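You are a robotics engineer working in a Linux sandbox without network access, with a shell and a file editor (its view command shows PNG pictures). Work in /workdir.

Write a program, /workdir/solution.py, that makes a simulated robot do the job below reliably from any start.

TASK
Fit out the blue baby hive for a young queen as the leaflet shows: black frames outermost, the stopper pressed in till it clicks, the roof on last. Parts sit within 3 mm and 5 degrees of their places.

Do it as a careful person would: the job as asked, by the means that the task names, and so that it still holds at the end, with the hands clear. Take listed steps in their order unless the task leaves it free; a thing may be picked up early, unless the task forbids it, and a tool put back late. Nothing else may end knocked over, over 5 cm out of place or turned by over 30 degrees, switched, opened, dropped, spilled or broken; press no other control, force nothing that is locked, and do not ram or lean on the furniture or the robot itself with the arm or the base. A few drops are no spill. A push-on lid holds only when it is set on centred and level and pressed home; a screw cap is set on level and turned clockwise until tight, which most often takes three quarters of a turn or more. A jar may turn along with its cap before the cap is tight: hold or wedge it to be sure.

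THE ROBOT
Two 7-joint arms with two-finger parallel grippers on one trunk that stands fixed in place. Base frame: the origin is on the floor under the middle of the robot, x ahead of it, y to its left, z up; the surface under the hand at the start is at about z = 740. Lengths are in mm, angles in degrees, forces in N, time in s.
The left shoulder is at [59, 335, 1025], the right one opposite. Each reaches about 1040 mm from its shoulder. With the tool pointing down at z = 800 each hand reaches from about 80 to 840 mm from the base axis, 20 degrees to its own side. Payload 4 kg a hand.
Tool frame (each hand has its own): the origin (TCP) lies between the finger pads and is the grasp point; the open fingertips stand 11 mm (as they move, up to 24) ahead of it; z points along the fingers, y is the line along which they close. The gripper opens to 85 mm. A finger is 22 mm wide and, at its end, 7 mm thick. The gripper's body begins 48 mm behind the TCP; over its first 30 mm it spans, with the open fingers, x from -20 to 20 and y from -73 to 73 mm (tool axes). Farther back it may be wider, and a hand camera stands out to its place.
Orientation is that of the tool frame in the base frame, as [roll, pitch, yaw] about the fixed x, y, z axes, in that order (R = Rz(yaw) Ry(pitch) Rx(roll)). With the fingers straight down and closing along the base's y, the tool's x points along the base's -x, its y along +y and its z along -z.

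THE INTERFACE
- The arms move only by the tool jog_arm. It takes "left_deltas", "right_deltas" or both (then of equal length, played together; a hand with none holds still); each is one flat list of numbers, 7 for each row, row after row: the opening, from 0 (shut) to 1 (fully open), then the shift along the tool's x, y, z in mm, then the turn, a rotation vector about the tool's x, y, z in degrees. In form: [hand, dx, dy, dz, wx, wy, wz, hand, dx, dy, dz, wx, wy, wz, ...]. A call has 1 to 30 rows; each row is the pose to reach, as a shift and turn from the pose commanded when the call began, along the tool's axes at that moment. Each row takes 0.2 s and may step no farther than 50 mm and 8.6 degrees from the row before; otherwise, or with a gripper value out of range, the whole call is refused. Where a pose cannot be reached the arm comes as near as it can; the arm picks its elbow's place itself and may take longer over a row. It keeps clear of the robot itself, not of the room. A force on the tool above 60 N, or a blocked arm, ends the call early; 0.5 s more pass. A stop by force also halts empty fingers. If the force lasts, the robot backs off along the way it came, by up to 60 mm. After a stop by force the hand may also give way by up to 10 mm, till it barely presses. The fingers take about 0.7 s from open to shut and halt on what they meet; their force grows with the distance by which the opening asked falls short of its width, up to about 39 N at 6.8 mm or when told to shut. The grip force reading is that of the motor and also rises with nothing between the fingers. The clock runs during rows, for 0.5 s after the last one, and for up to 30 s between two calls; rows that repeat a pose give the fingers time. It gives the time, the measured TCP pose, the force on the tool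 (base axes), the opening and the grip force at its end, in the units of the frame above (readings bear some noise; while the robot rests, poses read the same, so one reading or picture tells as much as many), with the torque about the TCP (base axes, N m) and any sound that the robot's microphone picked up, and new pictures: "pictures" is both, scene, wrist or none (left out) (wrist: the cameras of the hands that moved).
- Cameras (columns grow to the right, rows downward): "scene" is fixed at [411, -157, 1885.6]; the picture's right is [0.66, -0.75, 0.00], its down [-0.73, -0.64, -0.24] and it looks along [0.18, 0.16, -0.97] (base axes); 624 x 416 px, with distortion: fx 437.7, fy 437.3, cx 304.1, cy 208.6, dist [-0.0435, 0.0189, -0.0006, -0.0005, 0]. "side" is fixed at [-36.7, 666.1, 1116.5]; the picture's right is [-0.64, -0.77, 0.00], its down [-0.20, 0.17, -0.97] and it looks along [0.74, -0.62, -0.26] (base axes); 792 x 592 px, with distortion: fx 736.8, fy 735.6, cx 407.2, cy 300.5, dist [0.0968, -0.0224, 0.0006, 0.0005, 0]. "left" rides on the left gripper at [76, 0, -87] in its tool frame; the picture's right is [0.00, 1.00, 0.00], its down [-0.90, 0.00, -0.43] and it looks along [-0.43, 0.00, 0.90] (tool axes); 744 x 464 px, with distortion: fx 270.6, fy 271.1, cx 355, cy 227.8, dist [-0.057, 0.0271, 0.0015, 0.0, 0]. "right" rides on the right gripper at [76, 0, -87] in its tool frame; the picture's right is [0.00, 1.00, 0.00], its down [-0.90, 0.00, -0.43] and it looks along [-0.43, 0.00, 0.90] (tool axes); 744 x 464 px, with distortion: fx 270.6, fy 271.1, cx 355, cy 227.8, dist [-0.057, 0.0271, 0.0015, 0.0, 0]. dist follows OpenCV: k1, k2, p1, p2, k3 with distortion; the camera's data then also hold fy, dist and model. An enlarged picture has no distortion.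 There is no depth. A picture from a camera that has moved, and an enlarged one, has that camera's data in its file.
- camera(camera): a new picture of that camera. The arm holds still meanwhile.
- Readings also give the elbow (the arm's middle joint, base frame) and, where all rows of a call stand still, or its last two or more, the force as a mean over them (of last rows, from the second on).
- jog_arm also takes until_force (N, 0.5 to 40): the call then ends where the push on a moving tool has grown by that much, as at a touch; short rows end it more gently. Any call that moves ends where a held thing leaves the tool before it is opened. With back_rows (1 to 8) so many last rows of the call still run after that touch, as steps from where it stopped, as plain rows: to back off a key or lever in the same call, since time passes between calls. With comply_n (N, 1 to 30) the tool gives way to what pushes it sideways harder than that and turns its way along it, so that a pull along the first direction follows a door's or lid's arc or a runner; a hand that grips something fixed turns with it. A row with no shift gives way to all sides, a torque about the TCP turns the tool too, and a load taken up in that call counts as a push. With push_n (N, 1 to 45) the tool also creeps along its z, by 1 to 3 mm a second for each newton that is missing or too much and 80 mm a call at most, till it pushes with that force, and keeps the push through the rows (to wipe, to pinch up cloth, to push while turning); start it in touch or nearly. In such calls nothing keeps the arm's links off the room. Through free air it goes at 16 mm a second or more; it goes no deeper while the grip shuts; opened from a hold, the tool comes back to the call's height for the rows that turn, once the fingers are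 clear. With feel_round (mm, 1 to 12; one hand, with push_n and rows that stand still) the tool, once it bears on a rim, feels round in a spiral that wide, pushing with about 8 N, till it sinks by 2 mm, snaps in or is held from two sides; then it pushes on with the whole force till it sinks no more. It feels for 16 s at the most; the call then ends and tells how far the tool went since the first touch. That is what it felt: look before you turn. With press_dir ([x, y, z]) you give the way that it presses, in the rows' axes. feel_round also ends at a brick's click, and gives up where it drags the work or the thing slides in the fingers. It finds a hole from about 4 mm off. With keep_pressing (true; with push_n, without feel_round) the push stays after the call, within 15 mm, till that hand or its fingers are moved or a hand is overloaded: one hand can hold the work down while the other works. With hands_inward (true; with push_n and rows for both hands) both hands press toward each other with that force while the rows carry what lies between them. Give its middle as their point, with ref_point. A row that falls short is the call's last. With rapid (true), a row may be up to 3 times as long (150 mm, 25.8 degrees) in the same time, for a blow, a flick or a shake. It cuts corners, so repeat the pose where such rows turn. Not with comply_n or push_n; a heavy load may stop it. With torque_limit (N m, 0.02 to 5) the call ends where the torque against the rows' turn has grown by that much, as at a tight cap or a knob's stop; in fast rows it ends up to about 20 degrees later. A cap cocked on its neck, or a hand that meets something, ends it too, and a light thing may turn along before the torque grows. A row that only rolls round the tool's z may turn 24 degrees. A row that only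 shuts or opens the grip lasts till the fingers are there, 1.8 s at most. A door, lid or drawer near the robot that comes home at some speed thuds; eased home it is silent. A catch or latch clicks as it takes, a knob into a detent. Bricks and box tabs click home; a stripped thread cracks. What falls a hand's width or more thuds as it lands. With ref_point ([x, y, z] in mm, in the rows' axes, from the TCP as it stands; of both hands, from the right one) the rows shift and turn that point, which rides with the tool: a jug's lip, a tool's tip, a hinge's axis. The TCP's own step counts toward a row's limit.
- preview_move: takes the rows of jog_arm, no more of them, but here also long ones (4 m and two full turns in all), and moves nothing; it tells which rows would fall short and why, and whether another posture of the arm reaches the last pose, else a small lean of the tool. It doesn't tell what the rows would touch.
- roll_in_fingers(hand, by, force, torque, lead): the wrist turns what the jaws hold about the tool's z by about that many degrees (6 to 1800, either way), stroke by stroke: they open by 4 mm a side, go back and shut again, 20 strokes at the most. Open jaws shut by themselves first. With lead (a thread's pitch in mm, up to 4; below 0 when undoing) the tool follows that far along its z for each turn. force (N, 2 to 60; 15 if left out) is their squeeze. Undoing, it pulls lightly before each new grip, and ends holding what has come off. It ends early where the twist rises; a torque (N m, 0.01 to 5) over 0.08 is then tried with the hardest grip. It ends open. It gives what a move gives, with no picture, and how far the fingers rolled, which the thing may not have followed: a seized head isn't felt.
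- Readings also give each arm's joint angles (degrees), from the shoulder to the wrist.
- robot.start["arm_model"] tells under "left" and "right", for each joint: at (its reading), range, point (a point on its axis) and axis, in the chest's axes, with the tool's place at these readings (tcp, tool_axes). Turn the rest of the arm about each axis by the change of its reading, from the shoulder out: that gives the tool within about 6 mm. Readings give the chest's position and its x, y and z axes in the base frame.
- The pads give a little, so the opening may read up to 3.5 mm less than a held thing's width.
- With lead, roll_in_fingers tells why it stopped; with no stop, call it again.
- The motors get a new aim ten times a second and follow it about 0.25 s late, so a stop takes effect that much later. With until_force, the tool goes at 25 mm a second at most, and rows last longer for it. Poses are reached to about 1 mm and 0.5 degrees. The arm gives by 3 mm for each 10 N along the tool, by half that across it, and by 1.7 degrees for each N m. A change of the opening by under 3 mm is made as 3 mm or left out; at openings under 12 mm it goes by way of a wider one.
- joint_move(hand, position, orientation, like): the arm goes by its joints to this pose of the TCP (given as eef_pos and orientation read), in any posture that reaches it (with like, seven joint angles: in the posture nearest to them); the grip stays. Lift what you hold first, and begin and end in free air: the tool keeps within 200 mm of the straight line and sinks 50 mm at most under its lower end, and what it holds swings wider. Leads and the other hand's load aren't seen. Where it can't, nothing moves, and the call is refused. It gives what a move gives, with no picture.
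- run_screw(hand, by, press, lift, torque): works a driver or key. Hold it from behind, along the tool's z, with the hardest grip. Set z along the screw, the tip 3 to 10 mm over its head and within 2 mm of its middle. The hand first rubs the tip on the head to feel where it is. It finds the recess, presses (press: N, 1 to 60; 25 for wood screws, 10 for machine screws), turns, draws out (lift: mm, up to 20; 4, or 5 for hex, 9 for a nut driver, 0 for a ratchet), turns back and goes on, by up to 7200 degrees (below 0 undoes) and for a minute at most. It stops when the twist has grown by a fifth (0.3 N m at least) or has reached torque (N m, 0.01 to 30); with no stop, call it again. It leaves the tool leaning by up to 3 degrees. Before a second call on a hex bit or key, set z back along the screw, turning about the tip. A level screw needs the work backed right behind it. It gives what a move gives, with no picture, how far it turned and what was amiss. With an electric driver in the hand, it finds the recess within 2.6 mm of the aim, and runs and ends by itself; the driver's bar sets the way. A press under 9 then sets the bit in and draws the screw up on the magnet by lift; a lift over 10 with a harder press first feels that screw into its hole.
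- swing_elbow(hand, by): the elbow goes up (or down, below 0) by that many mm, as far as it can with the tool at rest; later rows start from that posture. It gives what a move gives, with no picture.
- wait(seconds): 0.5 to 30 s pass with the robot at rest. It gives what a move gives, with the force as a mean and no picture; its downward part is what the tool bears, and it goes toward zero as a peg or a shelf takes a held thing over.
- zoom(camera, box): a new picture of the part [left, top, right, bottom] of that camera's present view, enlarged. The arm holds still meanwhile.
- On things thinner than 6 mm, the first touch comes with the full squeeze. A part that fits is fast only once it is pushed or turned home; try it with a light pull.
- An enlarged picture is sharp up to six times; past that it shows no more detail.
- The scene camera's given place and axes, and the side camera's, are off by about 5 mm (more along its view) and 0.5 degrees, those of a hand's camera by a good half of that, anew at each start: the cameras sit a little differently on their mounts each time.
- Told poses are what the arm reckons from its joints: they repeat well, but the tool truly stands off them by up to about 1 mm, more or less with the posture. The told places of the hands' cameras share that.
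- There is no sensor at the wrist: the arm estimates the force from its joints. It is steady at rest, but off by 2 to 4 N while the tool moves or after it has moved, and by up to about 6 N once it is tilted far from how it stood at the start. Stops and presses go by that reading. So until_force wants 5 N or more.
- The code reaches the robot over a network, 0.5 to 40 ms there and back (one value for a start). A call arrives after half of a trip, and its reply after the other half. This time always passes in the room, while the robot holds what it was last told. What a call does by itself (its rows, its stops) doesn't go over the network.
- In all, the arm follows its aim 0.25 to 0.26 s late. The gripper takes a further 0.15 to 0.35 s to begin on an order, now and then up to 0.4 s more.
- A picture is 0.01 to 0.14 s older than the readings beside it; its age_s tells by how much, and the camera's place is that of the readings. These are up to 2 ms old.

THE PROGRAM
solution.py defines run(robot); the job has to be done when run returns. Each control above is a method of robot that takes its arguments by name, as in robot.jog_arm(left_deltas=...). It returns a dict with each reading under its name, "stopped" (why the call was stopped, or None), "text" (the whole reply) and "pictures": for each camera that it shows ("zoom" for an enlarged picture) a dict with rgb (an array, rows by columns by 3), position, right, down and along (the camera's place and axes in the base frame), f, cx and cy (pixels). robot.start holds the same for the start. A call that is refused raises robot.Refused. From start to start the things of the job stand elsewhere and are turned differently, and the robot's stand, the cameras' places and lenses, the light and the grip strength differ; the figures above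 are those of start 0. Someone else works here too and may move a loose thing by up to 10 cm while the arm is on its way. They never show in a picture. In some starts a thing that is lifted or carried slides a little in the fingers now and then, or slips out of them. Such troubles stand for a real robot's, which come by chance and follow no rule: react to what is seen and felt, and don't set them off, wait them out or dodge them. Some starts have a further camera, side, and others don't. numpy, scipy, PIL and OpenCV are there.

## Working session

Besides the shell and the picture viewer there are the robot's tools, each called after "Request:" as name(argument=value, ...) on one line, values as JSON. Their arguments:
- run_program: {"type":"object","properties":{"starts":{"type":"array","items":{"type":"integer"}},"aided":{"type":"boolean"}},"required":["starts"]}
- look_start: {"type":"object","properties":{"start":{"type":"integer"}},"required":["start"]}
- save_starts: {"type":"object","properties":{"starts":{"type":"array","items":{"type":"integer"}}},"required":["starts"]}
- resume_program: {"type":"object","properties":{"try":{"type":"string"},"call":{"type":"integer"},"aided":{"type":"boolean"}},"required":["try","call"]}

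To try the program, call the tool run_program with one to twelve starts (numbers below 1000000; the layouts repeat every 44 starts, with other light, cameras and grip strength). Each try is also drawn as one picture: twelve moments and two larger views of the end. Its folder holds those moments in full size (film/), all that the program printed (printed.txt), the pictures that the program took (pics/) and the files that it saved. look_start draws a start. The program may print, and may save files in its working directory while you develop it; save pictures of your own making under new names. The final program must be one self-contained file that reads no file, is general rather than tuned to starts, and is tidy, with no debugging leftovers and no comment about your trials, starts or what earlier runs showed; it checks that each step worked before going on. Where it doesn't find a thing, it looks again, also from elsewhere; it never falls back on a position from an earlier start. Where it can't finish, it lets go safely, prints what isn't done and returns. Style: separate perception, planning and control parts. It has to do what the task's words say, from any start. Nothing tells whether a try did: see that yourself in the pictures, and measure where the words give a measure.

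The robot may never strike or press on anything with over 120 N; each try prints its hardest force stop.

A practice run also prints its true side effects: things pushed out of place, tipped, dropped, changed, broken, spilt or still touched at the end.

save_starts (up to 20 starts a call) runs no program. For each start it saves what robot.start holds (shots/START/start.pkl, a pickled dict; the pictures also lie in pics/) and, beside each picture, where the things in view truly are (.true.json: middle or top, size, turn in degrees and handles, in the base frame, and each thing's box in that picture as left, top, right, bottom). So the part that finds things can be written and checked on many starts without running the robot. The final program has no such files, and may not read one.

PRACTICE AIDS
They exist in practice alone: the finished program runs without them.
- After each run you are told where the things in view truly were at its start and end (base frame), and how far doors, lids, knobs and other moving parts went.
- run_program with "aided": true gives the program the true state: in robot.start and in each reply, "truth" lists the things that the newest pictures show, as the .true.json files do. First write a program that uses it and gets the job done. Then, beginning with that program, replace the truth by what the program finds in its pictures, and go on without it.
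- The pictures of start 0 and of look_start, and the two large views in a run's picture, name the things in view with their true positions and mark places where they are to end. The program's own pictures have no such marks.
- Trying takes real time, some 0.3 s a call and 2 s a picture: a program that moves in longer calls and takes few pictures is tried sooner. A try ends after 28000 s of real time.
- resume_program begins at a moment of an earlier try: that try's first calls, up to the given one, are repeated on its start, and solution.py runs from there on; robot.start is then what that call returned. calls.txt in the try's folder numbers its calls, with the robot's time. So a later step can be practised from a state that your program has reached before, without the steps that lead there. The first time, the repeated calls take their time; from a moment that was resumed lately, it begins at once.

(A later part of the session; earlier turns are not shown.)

```bash
cd /workdir/dev; for f in build.py hooks.py trace.py goon.py drop.py dp.py resume.py off.py ov.py multi.py h1.py g1.py; do echo "=== $f"; cat $f; done
```

```text
=== build.py
"""python3 dev/build.py [extra.py ...] [RUN:CALL] : concatenates src + dev hooks into solution.py; 'final' for no hooks"""
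import sys,glob
src=''.join(open(f).read() for f in sorted(glob.glob('/workdir/src/[a-z]_*.py')))
if sys.argv[1:]!=['final']:
    for f in ['hooks.py']+sys.argv[1:]:
        if ':' in f:
            run,call=f.split(':'); d=sorted(glob.glob('/workdir/runs/'+run+'*'))[-1]
            src+='\n\nSTATE = '+open(f'{d}/state_{call}.txt').read()+f'\nDEV["calls"] = {call}\n'+open('/workdir/dev/resume.py').read()
        else: src+='\n\n'+open('/workdir/dev/'+f).read()
open('/workdir/solution.py','w').write(src)
compile(src,'solution.py','exec'); print(len(src.splitlines()),'lines')
=== hooks.py
# ---------------- development hooks ----------------
import pickle, time, os, traceback
np.set_printoptions(suppress=True, linewidth=220, precision=2)
DEV = dict(n=0, calls=0, views=[], truth={}, t0=time.process_time())
def P(M): return '[%.1f %.1f %.1f | %.1f %.1f %.1f]' % (*M[:3, 3], *Rotation.from_matrix(M[:3, :3]).as_euler('xyz', degrees=True))
def log(*a): print('c%d v%d' % (DEV['calls'], DEV['n']), *a)
class Spy:
    def __init__(s, r): s.r = r; s.start = r.start; s.Refused = r.Refused
    def __getattr__(s, name):
        f = getattr(s.r, name)
        def g(**kw):
            DEV['calls'] += 1
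            r = f(**kw)
            for t in r.get('truth', []) or []: DEV['truth'].setdefault(t['name'], []).append((DEV['calls'], t))
            DEV['last_truth'] = r.get('truth')
            if name not in ('zoom', 'camera', 'preview_move'):
                h = kw.get('hand') or ('left' if 'left_deltas' in kw else 'right')
                extra = {k: v for k, v in r.items() if not k.startswith(('left_', 'right_', 'chest')) and 'joints allow' not in k and k not in ('text', 't', 'pictures', 'stopped', 'truth')}
                print('   .c%d' % DEV['calls'], name[:5], h[0], 't%.0f' % r['t'], r[h + '_eef_pos'], 'w', r[h + '_gripper_width'], r[h + '_gripper_force'], 'F', r[h + '_ft_force'], 'q', [round(x) for x in r[h + '_joint angles']], {k: v for k, v in kw.items() if k in ('until_force', 'push_n')} or '', r['stopped'] or '', extra or '')
            return r
        return g
_look = Arm.look
def look(s, points=None):
    v = _look(s, points); DEV['n'] += 1; v.n = DEV['n']; v.hand = s.hand
    v.rec = dict(n=v.n, call=DEV['calls'], hand=s.hand, jpg=cv2.imencode('.jpg', v.image.astype(np.uint8), [cv2.IMWRITE_JPEG_QUALITY, 96, cv2.IMWRITE_JPEG_SAMPLING_FACTOR, cv2.IMWRITE_JPEG_SAMPLING_FACTOR_444])[1], told=v.told, pose=v.pose.copy(), f=v.focal, c=v.principal, tools=[(a.pose, a.width) for a in (s, s.partner)], truth=DEV.get('last_truth'), before=snapshot(), after=None)
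    DEV['views'].append((v.rec, v)); flush(4); return v
Arm.look = look
def shape_name(sh): return [k for k, x in globals().items() if x is sh and k.isupper()][0]
def snapshot():
    job = DEV.get('job')
    return [(t.name, shape_name(t.shape), t.pose.copy()) for t in job.scene.known()] if job else []
def mark(views):
    for v in views:
        if hasattr(v, 'rec'): v.rec['after'] = snapshot(); v.rec['pose_after'] = v.pose.copy()
def flush(keep):
    while len(DEV['views']) > keep:
        rec, v = DEV['views'].pop(0)
        with open('views.pkl', 'ab') as f: pickle.dump(rec, f)
def dev_run(robot, main):
    import sys
    out = sys.stdout; sys.stdout = open('log.txt', 'w', buffering=1)
    try: main(Spy(robot))
    except Exception: traceback.print_exc(file=sys.stdout); traceback.print_exc(file=out, limit=-3)
    finally:
        flush(0); log('cpu', time.process_time() - DEV['t0']); sys.stdout.close(); sys.stdout = out
        print(''.join(l for l in open('log.txt') if l.startswith(('!', 'Not done', 'Done')))[-DEV.get('tail', 900):])
=== trace.py
def E_(e): return '%.2f/%.2f/%d' % (e.edges, e.colour, e.length)
def wrapm(cls, name, after=None, before=None):
    f = getattr(cls, name)
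    def g(s, *a, **k):
        if before: before(s, *a, **k)
        r = f(s, *a, **k)
        if after: after(r, s, *a, **k)
        return r
    setattr(cls, name, g)
def rel(step): return to_twist(inv(step.target()) @ step.part.pose)
def a_confirm(r, s, views, thing, *a): mark(views); log('confirm', thing.name, r, P(thing.pose), E_(evidence(views[-1:], thing, s.known())))
def a_search(r, s, views, thing, *a): mark(views); log('search', thing.name, r and P(thing.pose), r and E_(evidence(views, thing, s.known())))
def a_track(r, s, views, thing, *a, **k):
    mark(views); log('track', thing.name, r, [E_(evidence([v], thing, s.known())) for v in views], P(thing.pose) if thing is s.hive else '')
wrapm(Scene, 'confirm', a_confirm); wrapm(Scene, 'search', a_search); wrapm(Scene, 'track', a_track)
wrapm(Job, 'sense', lambda r, s, step, *a: log('  sense', step.part.name, rel(step), 'bias', to_twist(inv(s.scene.hive.pose) @ s.worker.partner.bias @ s.scene.hive.pose), 'hold', P(inv(s.worker.hold))))
def relm(step):
    if step.part.pose is None: return None
    m = shift(*step.part.shape.centre); return to_twist(inv(step.target() @ m) @ step.part.pose @ m)
wrapm(Job, 'inspect', lambda r, s, step: (mark([v for _, v in DEV['views'][-3:]]), log('inspect', step.part.name, r, relm(step)), (r and step.within((2.3, 4))) or print('! inspect', r, step.part.name, relm(step))))
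wrapm(Job, 'lower', before=lambda s, step, drop: log('lower', step.part.name, drop))
wrapm(Job, 'press_home', lambda r, s, step: log('pressed', r))
wrapm(Job, 'take_stock', before=lambda s, arm, *a: s.hive_origin is not None and print('! stock again c%d' % DEV['calls'], arm.hand))
wrapm(Job, 'find_hive_again', before=lambda s, arm: print('! hive again c%d' % DEV['calls'], arm.hand))
_trouble = Trouble.__init__
def _note_trouble(s, *a): _trouble(s, *a); print('! c%d' % DEV['calls'], *a)
Trouble.__init__ = _note_trouble
def truth_log(s):
    for t in DEV.get('last_truth') or []: print('   T', t['name'], t['centre'], t['yaw'], t['tilt'])
wrapm(Job, 'calibrate', lambda r, s, arm: log('mount', arm.hand, to_twist(arm.mount), P(s.scene.hive.pose)))
def save_state(s, step=None):
    sc = s.scene; allt = [sc.hive, sc.board, *sc.inner_parts, *sc.top_parts]
    st = dict(poses=[None if t.pose is None else t.pose.tolist() for t in allt], seats=[(allt.index(p), allt.index(b), r.tolist()) for p, (b, r) in sc.seats.items()], done=[s.steps.index(x) for x in s.done], origin=s.hive_origin.tolist(), seen=[(allt.index(t), p.tolist()) for t, p in sc.last_seen.items()], pal={shape_name(k): {str(c): np.concatenate(b)[::2].tolist() for c, b in v.items()} for k, v in sc.palettes.items()}, arms=[(a.mount.tolist(), a.aim.tolist(), a.opening, a.camera.tolist(), a.bias.tolist()) for a in (s.left, s.right)], start={k: v for k, v in DEV['start'].items() if k in ('arm_model',)}, lens={h: {k: (np.asarray(v).tolist()) for k, v in DEV['start']['pictures'][h].items() if k != 'rgb'} for h in ('left', 'right')})
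    open('state_%d.txt' % DEV['calls'], 'w').write(repr(st))
wrapm(Job, 'fit_part', before=lambda s, step: (log('======', step.part.name), save_state(s)))
wrapm(Job, '__init__', lambda r, s, robot: DEV.update(job=s, start=robot.start))
_plan = plan_hive_pose
def plan_hive_pose(scene, *a):
    r = _plan(scene, *a); log('hive plan', P(scene.hive.pose), '->', P(r)); return r
def a_hunt(r, s, views, part, *a):
    for t, e in r[:4]: log('  hunt', part.name, P(t.pose), t.middle(), E_(e))
    if r:
        old = part.pose; part.pose = r[0][0].pose; mark(views); part.pose = old
def b_hunt(s, views, part, low, high, hints=()):
    with open('hunts.pkl', 'ab') as f: pickle.dump(dict(views=[v.n for v in views], name=part.name, shape=shape_name(part.shape), low=low, high=high, hints=list(hints), others=[(t.name, shape_name(t.shape), t.pose.copy()) for t in s.others(part)], pal={str(c): np.concatenate(b) for c, b in s.palettes[part.shape].items()}, truth=[t for t in DEV.get('last_truth') or []]), f)
wrapm(Scene, 'hunt', a_hunt, b_hunt)
def a_locate(r, s, part):
    names = {'black frame': 'foundation frame', 'stopper': 'feed hole stopper', 'roof': 'hive roof'}
    T = [t for c, t in DEV['truth'].get(names.get(part.name, part.name), []) if c >= DEV['calls'] - 8]
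    t = min(T, key=lambda t: np.linalg.norm(t['centre'] - part.middle())) if T else None
    print('! located c%d v%d' % (DEV['calls'], DEV['n']), part.name, part.middle().round(), 'lean %.0f' % lean_of(part.pose), t and ('err %.1f tilt %s' % (np.linalg.norm(t['centre'] - part.middle()), t['tilt'])))
wrapm(Job, 'locate', a_locate, lambda s, part: s.hive_origin is not None and save_state(s))
def G_(s, p): return p and '%s %s w%.1f ax%d cost %.1f' % ('L' if p.chain is DEV['job'].left.chain else 'R', 'own' if p.grip in s.step.grips else 'any', p.grip.width, abs(p.grip.tool[:3, 1]).argmax(), p.grip.cost)
def a_pick(r, s, obstacles, height):
    log('plan', s.part.name, G_(s, r), r and P(s.part.pose @ r.twin @ r.grip.tool), r and (r.entry[:3, 3], r.exit[:3, 3]), 'cpu %.1f' % (time.process_time() - DEV['t1']))
    if not r or r.grip not in s.step.grips or r.chain is not s.chains[0]:
        print('! plan', G_(s, r))
        with open('plans.pkl', 'ab') as f: pickle.dump(dict(call=DEV['calls'], n=DEV['n'], step=DEV['job'].steps.index(s.step), things=snapshot(), part=s.part.pose, target=s.step.base.pose, height=height, failed=s.failed), f)
wrapm(Fetching, 'pick', a_pick, lambda *a: DEV.update(t1=time.process_time()))
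wrapm(Job, 'meet', lambda r, s, pick: log('meet', r, 'hold moved', to_twist(inv(s.worker.grip.tool) @ inv(s.worker.hold))), lambda s, pick: print('! meet c%d v%d' % (DEV['calls'], DEV['n']), 'w%.1f ax%d' % (pick.grip.width, abs(pick.grip.tool[:3, 1]).argmax())))
_run = run
def run(robot): dev_run(robot, _run)
=== goon.py
_fit_part = Job.fit_part
def fit_part(s, step):
    try:
        _fit_part(s, step)
        if step in DEV.get('dropped', ()): print('! RECOVERED', step.part.name)
    except Trouble as t:
        print('! SKIPPING', step.part.name)
        s.withdraw(); s.robot.camera(camera='scene')
        s.done.append(step)
        if step.part.pose is None: step.part.pose = shift(z=-1000)
        for o in s.open_steps():
            if o.base is step.part: s.done.append(o)
            if o.part.pose is None: s.done.append(o); o.part.pose = shift(z=-1000)
Job.fit_part = lambda s, step: step in s.done or fit_part(s, step)
=== drop.py
# practice only: lets chosen parts go in mid-carry, to exercise the recovery
DEV['dropped'] = []; DEV['tail'] = 1500
_place = Job.place
def place(s, step):
    rng = DEV.setdefault('rng', np.random.default_rng(int(abs(s.robot.start['left_eef_pos'][0] * 977 + s.robot.start['right_eef_pos'][1] * 131)) + DROP_SEED))
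    if step not in DEV['dropped'] and step not in DEV.setdefault('spared', []):
        if rng.random() < DROP_P.get(step.part.name, DROP_P['*']):
            DEV['dropped'].append(step); arm = s.worker
            start, over = arm.raised(arm.aim), arm.raised(arm.tool_for(step.target(step.gates[0])))
            path = eased_path(arm.aim, start, 30) + eased_path(start, over, 30)
            k = int(rng.integers(5, len(path) - 1)); path = path[:k + 3][-MOST_ROWS:] if len(path[:k + 3]) > MOST_ROWS and False else path[:k + 3]
            if len(path) > MOST_ROWS: arm._play(path[:-20]); k -= len(path) - 20; path = path[-20:]
            back = inv(arm.aim); wide = min(FULL_OPENING, arm.grip.width + 8)
            rows = [float(v) for i, t in enumerate(path) for v in ((wide if i >= k else arm.opening) / FULL_OPENING, *to_twist(back @ t))]
            reply = s.robot.jog_arm(**{arm.hand + '_deltas': rows}); arm.opening = wide; arm.aim = path[-1]
            arm.readings.update(reply); step.part.pose = arm.pose @ arm.hold; arm.load = None
            raise Slipped('DROP %s at %s' % (step.part.name, step.part.middle().round()))
        DEV['spared'].append(step)
    return _place(s, step)
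Job.place = place
=== dp.py
DROP_SEED = 0; DROP_P = {'*': 0.45}
=== resume.py
def restore(robot):
    start = dict(robot.start); start.update(STATE['start'])
    start['pictures'] = {h: dict(l, rgb=np.zeros((464, 744, 3), np.uint8)) for h, l in STATE['lens'].items()}
    if 'left_eef_pos' not in start:
        start = {**robot.wait(seconds=0.5), **start}
    robot.start = start
    s = Job(robot); sc = s.scene; allt = [sc.hive, sc.board, *sc.inner_parts, *sc.top_parts]
    for t, p in zip(allt, STATE['poses']): t.pose = None if p is None else np.array(p)
    for p, b, r in STATE['seats']: sc.seats[allt[p]] = allt[b], np.array(r)
    for i, p in STATE['seen']: sc.last_seen[allt[i]] = np.array(p)
    for k, v in STATE['pal'].items():
        for c, b in v.items(): sc.palettes[globals()[k]][c].append(np.array(b))
    s.done = [s.steps[i] for i in STATE['done']]; s.hive_origin = np.array(STATE['origin'])
    for a, (m, aim, o, cam, *b) in zip((s.left, s.right), STATE['arms']): a.mount, a.aim, a.opening, a.camera, a.bias = np.array(m), np.array(aim), o, np.array(cam), np.array(b[0]) if b else np.eye(4)
    return s
def resumed(robot):
    s = restore(robot); s.survey = lambda: None; s.draw_hive_near = lambda: None
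    globals().get('experiment', Job.run)(s)
def run(robot): dev_run(robot, resumed)
=== off.py
import time,pickle,sys,json,glob,os
exec(''.join(open(f).read() for f in sorted(glob.glob('/workdir/src/[a-z]_*.py'))))
exec(open('/workdir/dev/show.py').read())
np.set_printoptions(suppress=True,linewidth=220,precision=2)
def P(M): return '[%.1f %.1f %.1f | %.1f %.1f %.1f]' % (*M[:3, 3], *Rotation.from_matrix(M[:3, :3]).as_euler('xyz', degrees=True))
def E(e): return '%.2f/%.2f/%d'%(e.edges,e.colour,e.length)
def rundir(k): return k if os.path.isdir(k) else sorted(glob.glob('/workdir/runs/'+k))[-1]
def records(run):
    out={}
    with open(rundir(run)+'/views.pkl','rb') as f:
        while True:
            try: r=pickle.load(f)
            except EOFError: break
            out[r['n']]=r
    return out
def V(r,after=False):
    t=r['told']
    v=View(dict(rgb=cv2.imdecode(r['jpg'],1),right=t[:3,0],down=t[:3,1],along=t[:3,2],position=t[:3,3],f=r['f'],cx=r['c'][0],cy=r['c'][1]),np.eye(4),[gripper_at(p,w) for p,w in r['tools']])
    v.pose=r['pose_after'] if after and r.get('after') else r['pose']; v.n=r['n']; return v
def things(r,after=True): return [Thing(n,globals()[s],p) for n,s,p in (r['after'] if after and r.get('after') else r['before'])]
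=== ov.py
"""ov.py run cols n...   env RAW=1 no overlay, SC scale"""
exec(open('/workdir/dev/off.py').read())
R=records(sys.argv[1]); ims=[]
for n in map(int,sys.argv[3:]):
    v=V(R[n],True); th=things(R[n]); ims.append(overlay(v,[] if os.environ.get('RAW') else th,th,gamma=float(os.environ.get('G',.8)),label='v%d c%d %s'%(n,R[n]['call'],R[n]['hand'])))
sheet(ims,int(sys.argv[2]),sc=float(os.environ.get('SC',1)))
=== multi.py
"""multi.py cols run:n ..."""
exec(open('/workdir/dev/off.py').read())
ims=[]; C={}
for a in sys.argv[2:]:
    run,n=a.split(':'); R=C.setdefault(run,None) or records(run); C[run]=R; n=int(n)
    v=V(R[n],True); th=things(R[n]); ims.append(overlay(v,[] if os.environ.get('RAW') else th,th,gamma=float(os.environ.get('G',.8)),label='%s v%d c%d %s'%(run,n,R[n]['call'],R[n]['hand'])))
sheet(ims,int(sys.argv[1]),sc=float(os.environ.get('SC',1)))
=== h1.py
exec(open('/workdir/dev/off.py').read())
def palette(R, shape, upto):
    pal={}
    for n,r in R.items():
        if n>=upto or not r.get('after') or r['hand']!='left': continue
        th=things(r); v=None
        for t in th:
            if t.shape is shape and t.pose[2,3]<765 and t.pose[1,3]>150:
                v=v or V(r,True)
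                if evidence([v],t,th).edges>0.7:
                    for c,rgb in face_colours([v],t,th): pal.setdefault(c,[]).append(colour_bins(rgb))
    return pal
ims=[]
for run,ns,name,shape,spot in (('018_start5',(124,125),'entrance slide',ENTRANCE_SLIDE,(615,112)),('018_start10',(94,95),'comb frame',COMB_FRAME,(712,175)),('018_start11',(29,30,31),'queen excluder',EXCLUDER,(716,-27))):
    R=records(run); views=[V(R[n]) for n in ns]; pal=palette(R,shape,min(ns[0],30))
    known=[t for t in things(R[ns[0]-3 if len(ns)==2 else ns[0]],False) if not (t.name==name and t.pose[2,3]>790)]
    known=[t for t in known if t.name!=name or shape is COMB_FRAME and abs(t.pose[2,3]-761.8)<1.5 and t.pose[1,3]<100]
    th=Thing(name,shape,None,360 if 'slide' in name else 180)
    t0=time.time(); H=Hunt(views,th,known,pal); t1=time.time()
    G=H.guesses(np.r_[np.subtract(spot,180),TABLE_Z],np.r_[np.add(spot,180),TABLE_Z+170]); t2=time.time()
    res=[]
    for g in G:
        t=th.at(g); r0=H.rate(t); e=fit(views,t,known,FALLEN); res.append((H.rate(t),t)); print('  ',P(t.pose),t.middle(),E(e),'%.2f %.2f'%(r0,H.rate(t)))
    print(run,t1-t0,t2-t1,time.time()-t2,{k:sum(map(len,v)) for k,v in pal.items()})
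    t=max(res,key=lambda x:x[0])[1]
    ims.append(overlay(views[0],[t],known+[t]))
    g=H.gains[0].reshape(len(pal),*H.backdrops[0].depth.shape); g=np.dstack([g[0],g[-1],g[-1]]); ims.append(cv2.resize(np.uint8(127+127*g),None,fx=2,fy=2))
sheet(ims,2)
=== g1.py
exec(open('/workdir/dev/off.py').read())
for n in 'EXCLUDER FEEDER FONDANT COMB_FRAME BLACK_FRAME VENT_SLIDE COVER STOPPER ROOF'.split():
    t0=time.time(); G=any_grips(globals()[n],False); ws={}
    for g in G: ws.setdefault((int(abs(g.tool[:3,1]).argmax()),round(float(g.width),1)),[]).append(g.cost)
    print(n,len(G),'%.1fs'%(time.time()-t0),{k:(len(v),round(float(min(v)),1)) for k,v in ws.items()})
```

```bash
cd /workdir; ls runs/020_start0 | head -50; grep '^!' runs/020_start0/log.txt | cut -c1-220
```

```text
calls.txt
film
film.png
hunts.pkl
log.txt
pics
plans.pkl
printed.txt
solution.py
state_1065.txt
state_1084.txt
state_109.txt
state_1202.txt
state_129.txt
state_1324.txt
state_1446.txt
state_285.txt
state_358.txt
state_387.txt
state_502.txt
state_513.txt
state_549.txt
state_579.txt
state_591.txt
state_60.txt
state_622.txt
state_640.txt
state_741.txt
state_778.txt
state_78.txt
state_792.txt
state_911.txt
state_949.txt
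state_968.txt
views.pkl
! c77 DROP queen excluder at [645. 138. 928.]
! located c106 v29 queen excluder [591.  97. 744.] lean 89 err 1.7 tilt 90
! plan None
! c106 the queen excluder could not be picked up
! SKIPPING queen excluder
! c128 DROP feeder at [ 715. -149.  928.]
! located c157 v41 feeder [ 711. -142.  844.] lean 140 err 26.5 tilt 41
! plan R any w30.0 ax0 cost 8.2
! meet c179 v46 w6.0 ax1
! meet c199 v48 w6.0 ax1
! meet c219 v50 w6.0 ax1
! meet c239 v52 w6.0 ax1
! meet c259 v54 w6.0 ax1
! c279 the feeder could not be passed to the other hand
! located c316 v64 feeder [713. -36. 797.] lean 0 err 1.4 tilt 0
! RECOVERED feeder
! stock again c365 left
! c386 DROP fondant block at [671. 101. 916.]
! located c415 v91 fondant block [576. 221. 770.] lean 111 err 1.6 tilt 69
! plan R any w35.0 ax1 cost 3.0
! meet c444 v96 w21.0 ax0
! inspect True fondant block [-0.21 -2.29  6.51 -3.16 -2.87 -0.6 ]
! plan None
! c497 the fondant block could not be picked up
! SKIPPING fondant block
! plan None
! c508 the fondant block could not be picked up
! SKIPPING fondant block
! c590 DROP comb frame at [729.  62. 923.]
! located c619 v141 comb frame [795. 120. 761.] lean 89 err 1.4 tilt 88
! plan None
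! c619 the comb frame could not be picked up
! SKIPPING comb frame
! c639 DROP comb frame at [730. 174. 922.]
! located c667 v153 comb frame [758. 231. 849.] lean 46 err 0.8 tilt 46
! plan L any w18.0 ax0 cost 10.6
! meet c689 v158 w18.0 ax0
! RECOVERED comb frame
! c791 DROP entrance slide at [629. 209. 907.]
! located c821 v190 entrance slide [591.  70. 759.] lean 89 err 3.4 tilt 90
! plan R any w54.0 ax2 cost 17.4
! meet c843 v195 w12.0 ax0
! RECOVERED entrance slide
! c967 DROP inner cover at [711. -63. 892.]
! located c1062 v259 inner cover [ 828. -138.  750.] lean 1 err 179.4 tilt 0
! plan None
! c1062 the inner cover could not be picked up
! SKIPPING inner cover
! c1083 DROP roof at [ 734. -325.  910.]
! located c1112 v271 roof [ 702. -323.  832.] lean 25 err 2.2 tilt 25
! c1196 the roof does not go into its place
! located c1230 v305 roof [ 692. -306.  833.] lean 25 err 1.6 tilt 25
! c1314 the roof does not go into its place
! located c1352 v339 roof [ 696. -305.  833.] lean 25 err 2.1 tilt 25
! c1436 the roof does not go into its place
! located c1474 v373 roof [ 701. -305.  832.] lean 25 err 1.5 tilt 25
! c1558 the roof does not go into its place
! c1568 the roof does not sit in its place
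! SKIPPING roof
```

View /workdir/runs/020_start0/film.png

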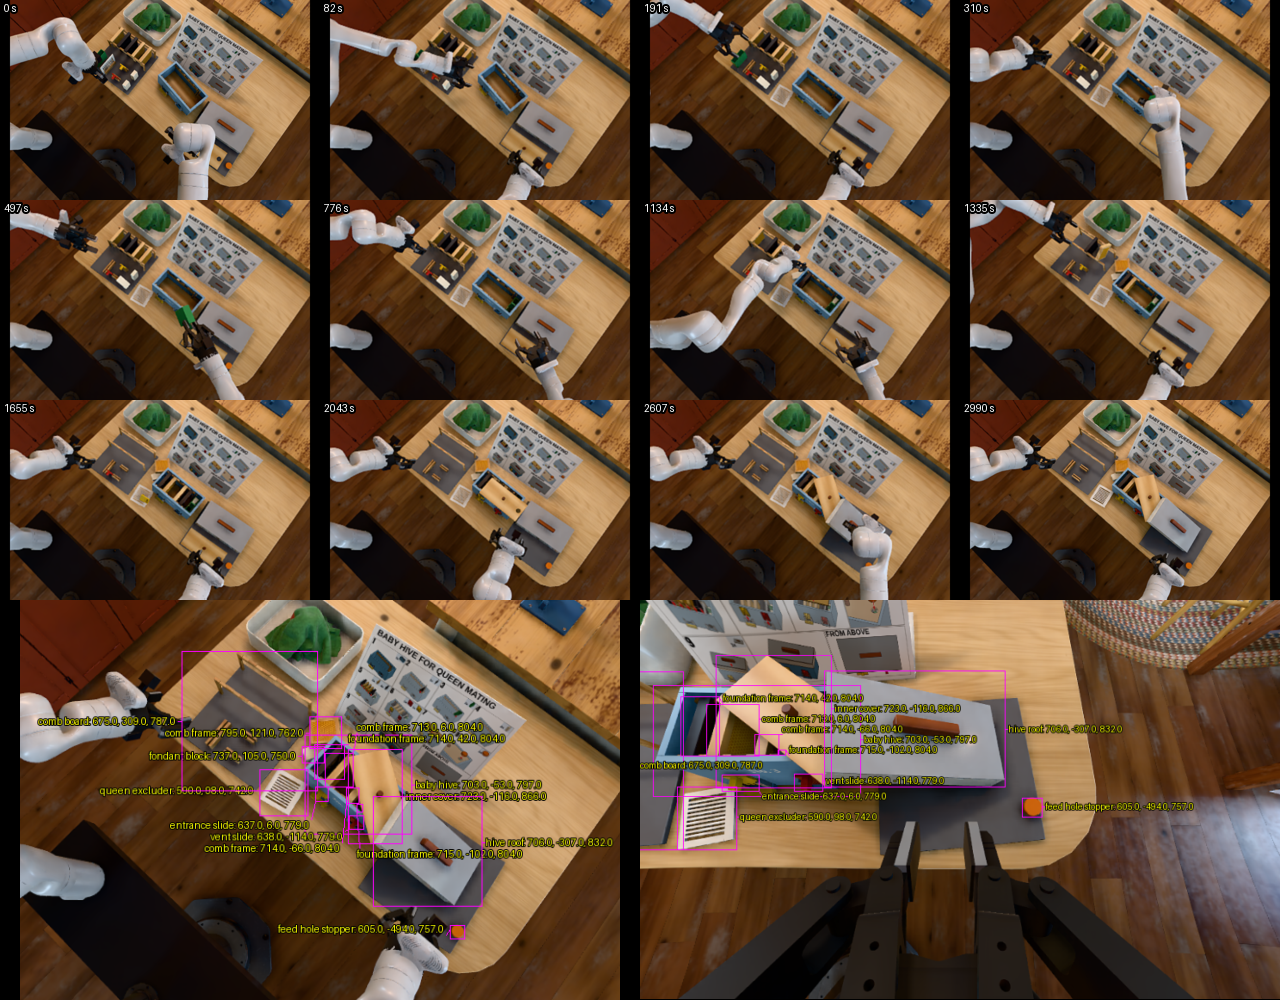

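```bash
cd /workdir; for s in 2 6 13; do echo == $s; grep '^!' runs/020_start$s/log.txt | cut -c1-200; done; cat dev/show.py
```

```text
== 2
! c133 DROP fondant block at [ 702. -150.  916.]
! located c161 v46 fondant block [ 707. -163.  863.] lean 119 err 0.7 tilt 61
! plan R own w21.0 ax0 cost 0.0
! RECOVERED fondant block
! c236 DROP fondant block at [647. -25. 917.]
! located c265 v73 fondant block [711. -10. 761.] lean 90 err 1.3 tilt 90
! plan None
! c265 the fondant block could not be picked up
! SKIPPING fondant block
! c285 DROP black frame at [735. 219. 923.]
! located c313 v85 black frame [754. 254. 849.] lean 45 err 1.2 tilt 46
! RECOVERED black frame
! c424 the comb frame does not go into its place
! located c459 v128 comb frame [757. 234. 801.] lean 3 err 1.0 tilt 2
! c469 the comb frame slipped out of the fingers
! located c495 v138 comb frame [756. 234. 802.] lean 3 err 0.5 tilt 2
! c568 the comb frame does not go into its place
! located c601 v170 comb frame [756. 235. 802.] lean 2 err 1.3 tilt 2
! c674 the comb frame does not go into its place
! located c707 v202 comb frame [756. 235. 802.] lean 2 err 1.0 tilt 2
! c720 the comb frame slipped out of the fingers
! c721 the comb frame does not sit in its place
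! SKIPPING comb frame
! c800 the comb frame does not go into its place
! located c833 v236 comb frame [756. 235. 802.] lean 3 err 1.2 tilt 2
! c906 the comb frame does not go into its place
! located c939 v268 comb frame [757. 235. 802.] lean 3 err 0.8 tilt 2
! c1012 the comb frame does not go into its place
! located c1045 v300 comb frame [755. 236. 800.] lean 0 err 1.4 tilt 0
! c1118 the comb frame does not go into its place
! located c1151 v332 comb frame [757. 236. 800.] lean 1 err 1.5 tilt 0
! c1224 the comb frame does not go into its place
! c1230 the comb frame does not sit in its place
! SKIPPING comb frame
! c1253 DROP comb frame at [736. 259. 924.]
! located c1281 v368 comb frame [756. 237. 802.] lean 1 err 0.9 tilt 2
! RECOVERED comb frame
! c1328 DROP black frame at [685. -94. 922.]
! located c1359 v389 black frame [684. -97. 804.] lean 0 err 0.6 tilt 0
! RECOVERED black frame
! c1383 DROP entrance slide at [628. 228. 907.]
! located c1541 v444 entrance slide [687. 228. 760.] lean 90 err 1.0 tilt 90
! plan R any w12.0 ax0 cost 12.5
! c1567 the entrance slide could not be passed to the other hand
! located c1601 v457 entrance slide [615. 158. 754.] lean 56 err 1.6 tilt 60
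! plan R any w40.0 ax0 cost 18.0
! meet c1628 v462 w12.0 ax0
! RECOVERED entrance slide
! c1818 DROP roof at [691. -48. 923.]
! located c1848 v519 roof [692. -54. 878.] lean 3 err 0.9 tilt 3
! RECOVERED roof
== 6
! c109 DROP feeder at [639. 273. 928.]
! located c137 v38 feeder [615. 286. 788.] lean 64 err 1.0 tilt 65
! RECOVERED feeder
! c245 DROP fondant block at [ 720. -102.  917.]
! located c273 v76 fondant block [971. -93. 778.] lean 31 err 204.6 tilt 0
! plan R any w35.0 ax1 cost 4.3
! plan R any w35.0 ax1 cost 4.8
! plan R any w35.0 ax1 cost 10.5
! plan R any w35.0 ax1 cost 5.6
! plan R any w35.0 ax1 cost 4.3
! plan R any w35.0 ax1 cost 10.0
! plan R any w35.0 ax1 cost 10.0
! c410 the fondant block could not be picked up
! SKIPPING fondant block
! c433 DROP black frame at [759. 274. 923.]
! located c461 v116 black frame [763. 288. 803.] lean 0 err 1.4 tilt 0
! plan L any w18.0 ax0 cost 19.3
! meet c475 v119 w18.0 ax0
! meet c499 v122 w18.0 ax0
! RECOVERED black frame
! c560 DROP comb frame at [763. 239. 923.]
! located c588 v143 comb frame [766. 254. 800.] lean 0 err 0.8 tilt 0
! RECOVERED comb frame
! c696 DROP black frame at [743. -51. 924.]
! located c727 v182 black frame [742. -52. 805.] lean 0 err 1.1 tilt 0
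! RECOVERED black frame
! stock again c743 left
! located c782 v200 entrance slide [638. 224. 752.] lean 58 err 1.5 tilt 60
! plan L any w40.0 ax0 cost 25.3
! meet c802 v205 w12.0 ax0
! stock again c866 left
! stock again c875 left
! stock again c884 left
! stock again c893 left
! stock again c902 left
! stock again c911 left
! stock again c920 left
! c926 the vent slide could not be picked up
! SKIPPING vent slide
! c950 DROP inner cover at [ 672. -154.  892.]
! located c978 v255 inner cover [ 641. -234.  779.] lean 19 err 1.5 tilt 19
! RECOVERED inner cover
! c1033 DROP stopper at [ 592. -454.  903.]
! located c1064 v278 stopper [ 724. -578.  744.] lean 1 err 5.1 tilt 180
! inspect False stopper None
! located c1158 v306 stopper [741. -88. 861.] lean 178 err 1.5 tilt 180
! plan R any w32.0 ax1 cost 30.8
! meet c1180 v311 w18.0 ax2
! meet c1204 v314 w32.0 ax0
! RECOVERED stopper
== 13
! c220 DROP black frame at [752. 334. 923.]
! located c249 v71 black frame [757. 342. 800.] lean 0 err 0.5 tilt 0
! RECOVERED black frame
! c298 DROP comb frame at [741. 216. 924.]
! located c327 v92 comb frame [754. 231. 803.] lean 10 err 0.6 tilt 8
! RECOVERED comb frame
! c415 DROP comb frame at [691.  42. 923.]
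! located c445 v124 comb frame [750.  82. 787.] lean 83 err 1.1 tilt 83
! plan R any w18.0 ax0 cost 10.4
! meet c467 v129 w18.0 ax0
! RECOVERED comb frame
! c660 DROP inner cover at [653. -38. 891.]
! located c688 v193 inner cover [643. -85. 866.] lean 0 err 1.7 tilt 0
! RECOVERED inner cover
! c781 DROP roof at [ 739. -316.  924.]
! located c810 v226 roof [ 750. -332.  776.] lean 0 err 1.6 tilt 0
! RECOVERED roof
from PIL import Image
np.set_printoptions(suppress=True,linewidth=200)
def overlay(v,things,others,gamma=.7,label=''):
    im=(255*(v.image/255)**gamma).astype(np.uint8)
    for t in things:
        o=Outline(v,t,others,5000)
        for u in np.round(v.project(t.points(o.points))).astype(int): im[u[1],u[0]]=(255,0,255); im[u[1],u[0]+1]=(255,0,255)
    if label: cv2.putText(im,label,(3,14),0,.5,(255,0,255))
    return im
def sheet(ims,cols=2,name='/workdir/m.png',sc=1):
    if sc!=1: ims=[cv2.resize(i,None,fx=sc,fy=sc,interpolation=cv2.INTER_AREA) for i in ims]
    rows=[ims[i:i+cols] for i in range(0,len(ims),cols)]
    W=Image.new('RGB',(max(sum(i.shape[1]+2 for i in r) for r in rows),sum(max(i.shape[0] for i in r)+2 for r in rows))); y=0
    for r in rows:
        x=0
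        for i in r: W.paste(Image.fromarray(i),(x,y)); x+=i.shape[1]+2
        y+=max(i.shape[0] for i in r)+2
    W.save(name)
```

```bash
cd /workdir; SC=0.62 python3 dev/multi.py 3 020_start0:38 020_start0:39 020_start0:41 020_start0:46 020_start0:47 020_start0:89 020_start0:138 020_start0:139 020_start0:141 020_start0:237 020_start0:238 020_start0:239; grep -n "hunt" runs/020_start0/log.txt | cut -c1-170 | head -60
```

```text
111:c94 v25   hunt queen excluder [581.7 143.6 743.1 | 61.7 89.4 -17.0] [591.17  96.56 743.31] 0.88/1.00/3111
112:c94 v25   hunt queen excluder [600.4 49.5 743.6 | -176.6 88.6 -75.3] [591.1   96.54 742.44] 0.68/0.98/3114
113:c94 v25   hunt queen excluder [539.8 89.9 745.2 | 50.2 80.7 62.3] [586.56  99.62 750.2 ] 0.40/0.96/3297
114:c94 v25   hunt queen excluder [598.6 57.3 772.2 | -179.7 68.5 -78.7] [590.16 101.12 754.59] 0.45/0.88/3210
123:c106 v29   hunt queen excluder [581.9 143.7 743.2 | -2.9 89.5 -81.6] [591.3   96.64 743.63] 0.75/0.98/3240
124:c106 v29   hunt queen excluder [581.9 143.7 742.8 | -13.2 89.2 -91.9] [591.26  96.64 743.45] 0.70/0.98/3150
125:c106 v29   hunt queen excluder [600.7 49.6 744.7 | 175.2 88.6 -83.6] [591.36  96.65 743.49] 0.56/0.93/3123
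126:c106 v29   hunt queen excluder [600.6 49.6 744.7 | 175.3 88.5 -83.5] [591.22  96.63 743.47] 0.54/0.92/3123
172:c145 v37   hunt feeder [729.8 -165.7 881.1 | -157.2 -32.8 90.8] [ 710.83 -142.01  843.94] 0.63/0.92/1990
173:c145 v37   hunt feeder [721.8 -183.1 806.6 | 19.8 81.5 121.7] [ 712.22 -136.57  813.25] 0.30/0.56/2320
174:c145 v37   hunt feeder [712.3 -271.0 764.4 | 54.6 83.3 -30.8] [ 715.95 -318.8   767.68] 0.25/0.00/542
175:c145 v37   hunt feeder [758.0 -144.3 814.4 | -114.4 26.3 87.0] [ 713.87 -150.76  796.59] 0.28/0.95/1365
184:c157 v41   hunt feeder [729.7 -166.1 881.0 | -157.0 -33.1 90.4] [ 710.81 -142.04  843.94] 0.61/0.93/2210
185:c157 v41   hunt feeder [712.0 -274.6 761.8 | 82.1 77.6 -2.7] [ 716.23 -322.4   763.27] 0.31/0.00/270
186:c157 v41   hunt feeder [722.8 -183.6 807.4 | 17.7 84.1 119.7] [ 712.99 -136.84  812.05] 0.24/0.55/2237
187:c157 v41   hunt feeder [722.8 -185.0 821.2 | 19.4 83.6 121.5] [ 712.91 -138.33  826.31] 0.22/0.61/2465
336:c302 v60   hunt feeder [712.8 -35.0 749.5 | 0.5 -0.0 5.4] [712.87 -35.46 797.55] 0.73/0.80/3617
337:c302 v60   hunt feeder [729.5 -33.8 805.8 | 174.2 -83.7 -168.6] [682.04 -38.37 800.59] 0.43/0.68/1570
338:c302 v60   hunt feeder [713.0 -35.7 828.8 | -178.8 -0.5 4.9] [713.31 -34.66 780.85] 0.41/0.74/1665
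339:c302 v60   hunt feeder [714.5 -62.9 772.5 | 50.7 -1.0 -175.0] [711.81 -25.79 802.89] 0.34/0.80/3250
350:c316 v64   hunt feeder [712.7 -35.9 749.0 | 0.0 0.1 5.7] [712.86 -35.87 796.98] 0.70/0.93/3232
351:c316 v64   hunt feeder [712.7 -36.0 748.9 | -0.1 0.2 5.7] [712.82 -35.9  796.92] 0.70/0.93/3237
352:c316 v64   hunt feeder [713.0 -36.0 819.1 | -179.8 0.4 5.7] [712.58 -35.82 771.11] 0.70/0.86/1497
353:c316 v64   hunt feeder [728.0 -34.3 805.7 | 175.5 -84.2 -169.6] [680.5  -39.22 800.86] 0.41/0.77/1477
460:c403 v87   hunt fondant block [573.0 254.8 782.3 | 177.8 -70.2 -84.6] [574.82 220.98 770.14] 0.80/1.00/1634
461:c403 v87   hunt fondant block [711.4 124.3 750.5 | -40.5 -88.1 -170.0] [742.43 106.08 751.44] 0.78/1.00/1470
462:c403 v87   hunt fondant block [709.9 124.3 752.0 | 77.4 -76.2 70.5] [740.53 105.39 753.87] 0.59/0.98/1472
463:c403 v87   hunt fondant block [711.1 124.9 750.5 | -71.3 -78.0 -138.2] [742.24 106.96 752.92] 0.68/0.98/1370
472:c415 v91   hunt fondant block [573.8 254.1 783.1 | -178.8 -68.8 -88.3] [575.58 220.53 770.09] 0.65/1.00/1752
473:c415 v91   hunt fondant block [573.9 254.1 783.2 | -178.3 -69.0 -88.9] [575.61 220.53 770.27] 0.63/1.00/1760
474:c415 v91   hunt fondant block [573.3 252.9 785.0 | -112.0 -29.6 -166.1] [574.83 218.93 773.24] 0.39/0.99/1822
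475:c415 v91   hunt fondant block [711.8 124.5 752.5 | -159.6 -89.0 -50.8] [742.81 106.31 751.97] 0.64/0.84/130
704:c607 v137   hunt comb frame [765.6 150.7 760.1 | 80.9 -73.9 52.5] [795.01 120.1  761.99] 0.70/0.98/3747
705:c607 v137   hunt comb frame [826.4 148.4 751.1 | 6.9 76.9 -130.1] [796.08 120.22 760.69] 0.45/0.95/3432
706:c607 v137   hunt comb frame [761.5 95.3 773.3 | 153.2 -75.6 70.9] [791.68 123.76 763.83] 0.38/0.95/3960
707:c607 v137   hunt comb frame [767.0 150.6 757.2 | -14.9 -77.0 148.7] [795.49 120.48 766.38] 0.38/0.88/3822
716:c619 v141   hunt comb frame [765.3 150.7 760.5 | 87.2 -74.3 46.6] [794.7  120.03 761.06] 0.64/0.98/3951
717:c619 v141   hunt comb frame [791.5 22.6 832.9 | -179.5 2.6 0.1] [789.58  23.03 790.4 ] 0.33/0.71/1746
718:c619 v141   hunt comb frame [825.9 149.4 750.5 | 8.2 78.8 -128.0] [795.74 120.6  758.67] 0.40/0.95/3585
719:c619 v141   hunt comb frame [760.4 95.9 774.3 | 153.4 -72.8 71.4] [790.06 124.17 763.09] 0.32/0.89/3969
762:c655 v149   hunt comb frame [728.0 227.9 819.3 | 45.4 0.2 94.4] [758.21 230.39 849.09] 0.71/0.96/3396
763:c655 v149   hunt comb frame [784.0 233.2 874.8 | 134.5 0.4 -85.0] [753.79 230.76 845.01] 0.44/0.91/3729
764:c655 v149   hunt comb frame [726.2 228.2 880.9 | 134.8 0.1 93.7] [756.33 230.11 850.89] 0.43/0.86/4158
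765:c655 v149   hunt comb frame [787.3 232.3 819.8 | -45.7 0.2 94.1] [756.95 230.21 849.52] 0.42/0.85/3246
774:c667 v153   hunt comb frame [727.5 228.2 819.0 | 45.8 0.1 94.4] [757.91 230.59 848.63] 0.61/0.97/3300
775:c667 v153   hunt comb frame [728.0 228.1 819.2 | 45.5 0.1 94.5] [758.24 230.6  849.04] 0.62/0.95/3300
776:c667 v153   hunt comb frame [730.4 228.4 881.8 | 138.7 0.2 94.5] [758.41 230.58 849.89] 0.40/0.89/4059
777:c667 v153   hunt comb frame [726.2 228.2 880.9 | 135.5 0.7 94.0] [755.91 229.96 850.61] 0.38/0.88/4071
932:c809 v186   hunt entrance slide [588.7 40.4 762.0 | 86.9 57.7 -169.1] [591.33  68.98 756.9 ] 0.62/0.91/1531
933:c809 v186   hunt entrance slide [574.9 94.7 764.4 | 98.0 -54.8 6.9] [589.79  71.07 755.96] 0.56/0.81/1317
934:c809 v186   hunt entrance slide [588.2 40.8 761.4 | -85.0 -56.0 9.2] [573.18  64.6  768.87] 0.46/0.75/1779
935:c809 v186   hunt entrance slide [579.0 95.3 758.8 | -98.2 -16.7 -167.5] [587.11  68.15 765.54] 0.41/0.66/1888
944:c821 v190   hunt entrance slide [587.6 41.3 764.8 | 88.7 57.4 -169.0] [591.03  69.75 759.19] 0.54/0.76/1413
945:c821 v190   hunt entrance slide [588.0 39.4 760.0 | 88.9 57.2 -168.5] [591.23  67.83 754.35] 0.46/0.83/1188
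946:c821 v190   hunt entrance slide [576.4 93.8 764.8 | 101.2 -56.6 2.3] [590.73  69.97 755.97] 0.43/0.73/1218
947:c821 v190   hunt entrance slide [576.3 94.7 760.2 | 89.0 -57.7 12.3] [590.85  70.01 754.53] 0.44/0.74/1195
1136:c983 v235   hunt inner cover [560.1 -105.2 750.5 | -1.8 -4.1 88.4] [ 559.68 -106.    761.49] 0.24/0.97/4179
1137:c983 v235   hunt inner cover [559.0 -106.0 747.3 | 1.0 1.3 -90.1] [ 558.85 -106.25  758.33] 0.26/0.97/4125
1138:c983 v235   hunt inner cover [566.3 -94.3 775.1 | 171.0 -1.9 90.4] [568.06 -93.91 764.25] 0.30/0.98/2901
1139:c983 v235   hunt inner cover [583.9 -107.0 770.3 | 170.6 11.0 -89.7] [ 582.12 -104.92  759.67] 0.30/0.99/2592
```

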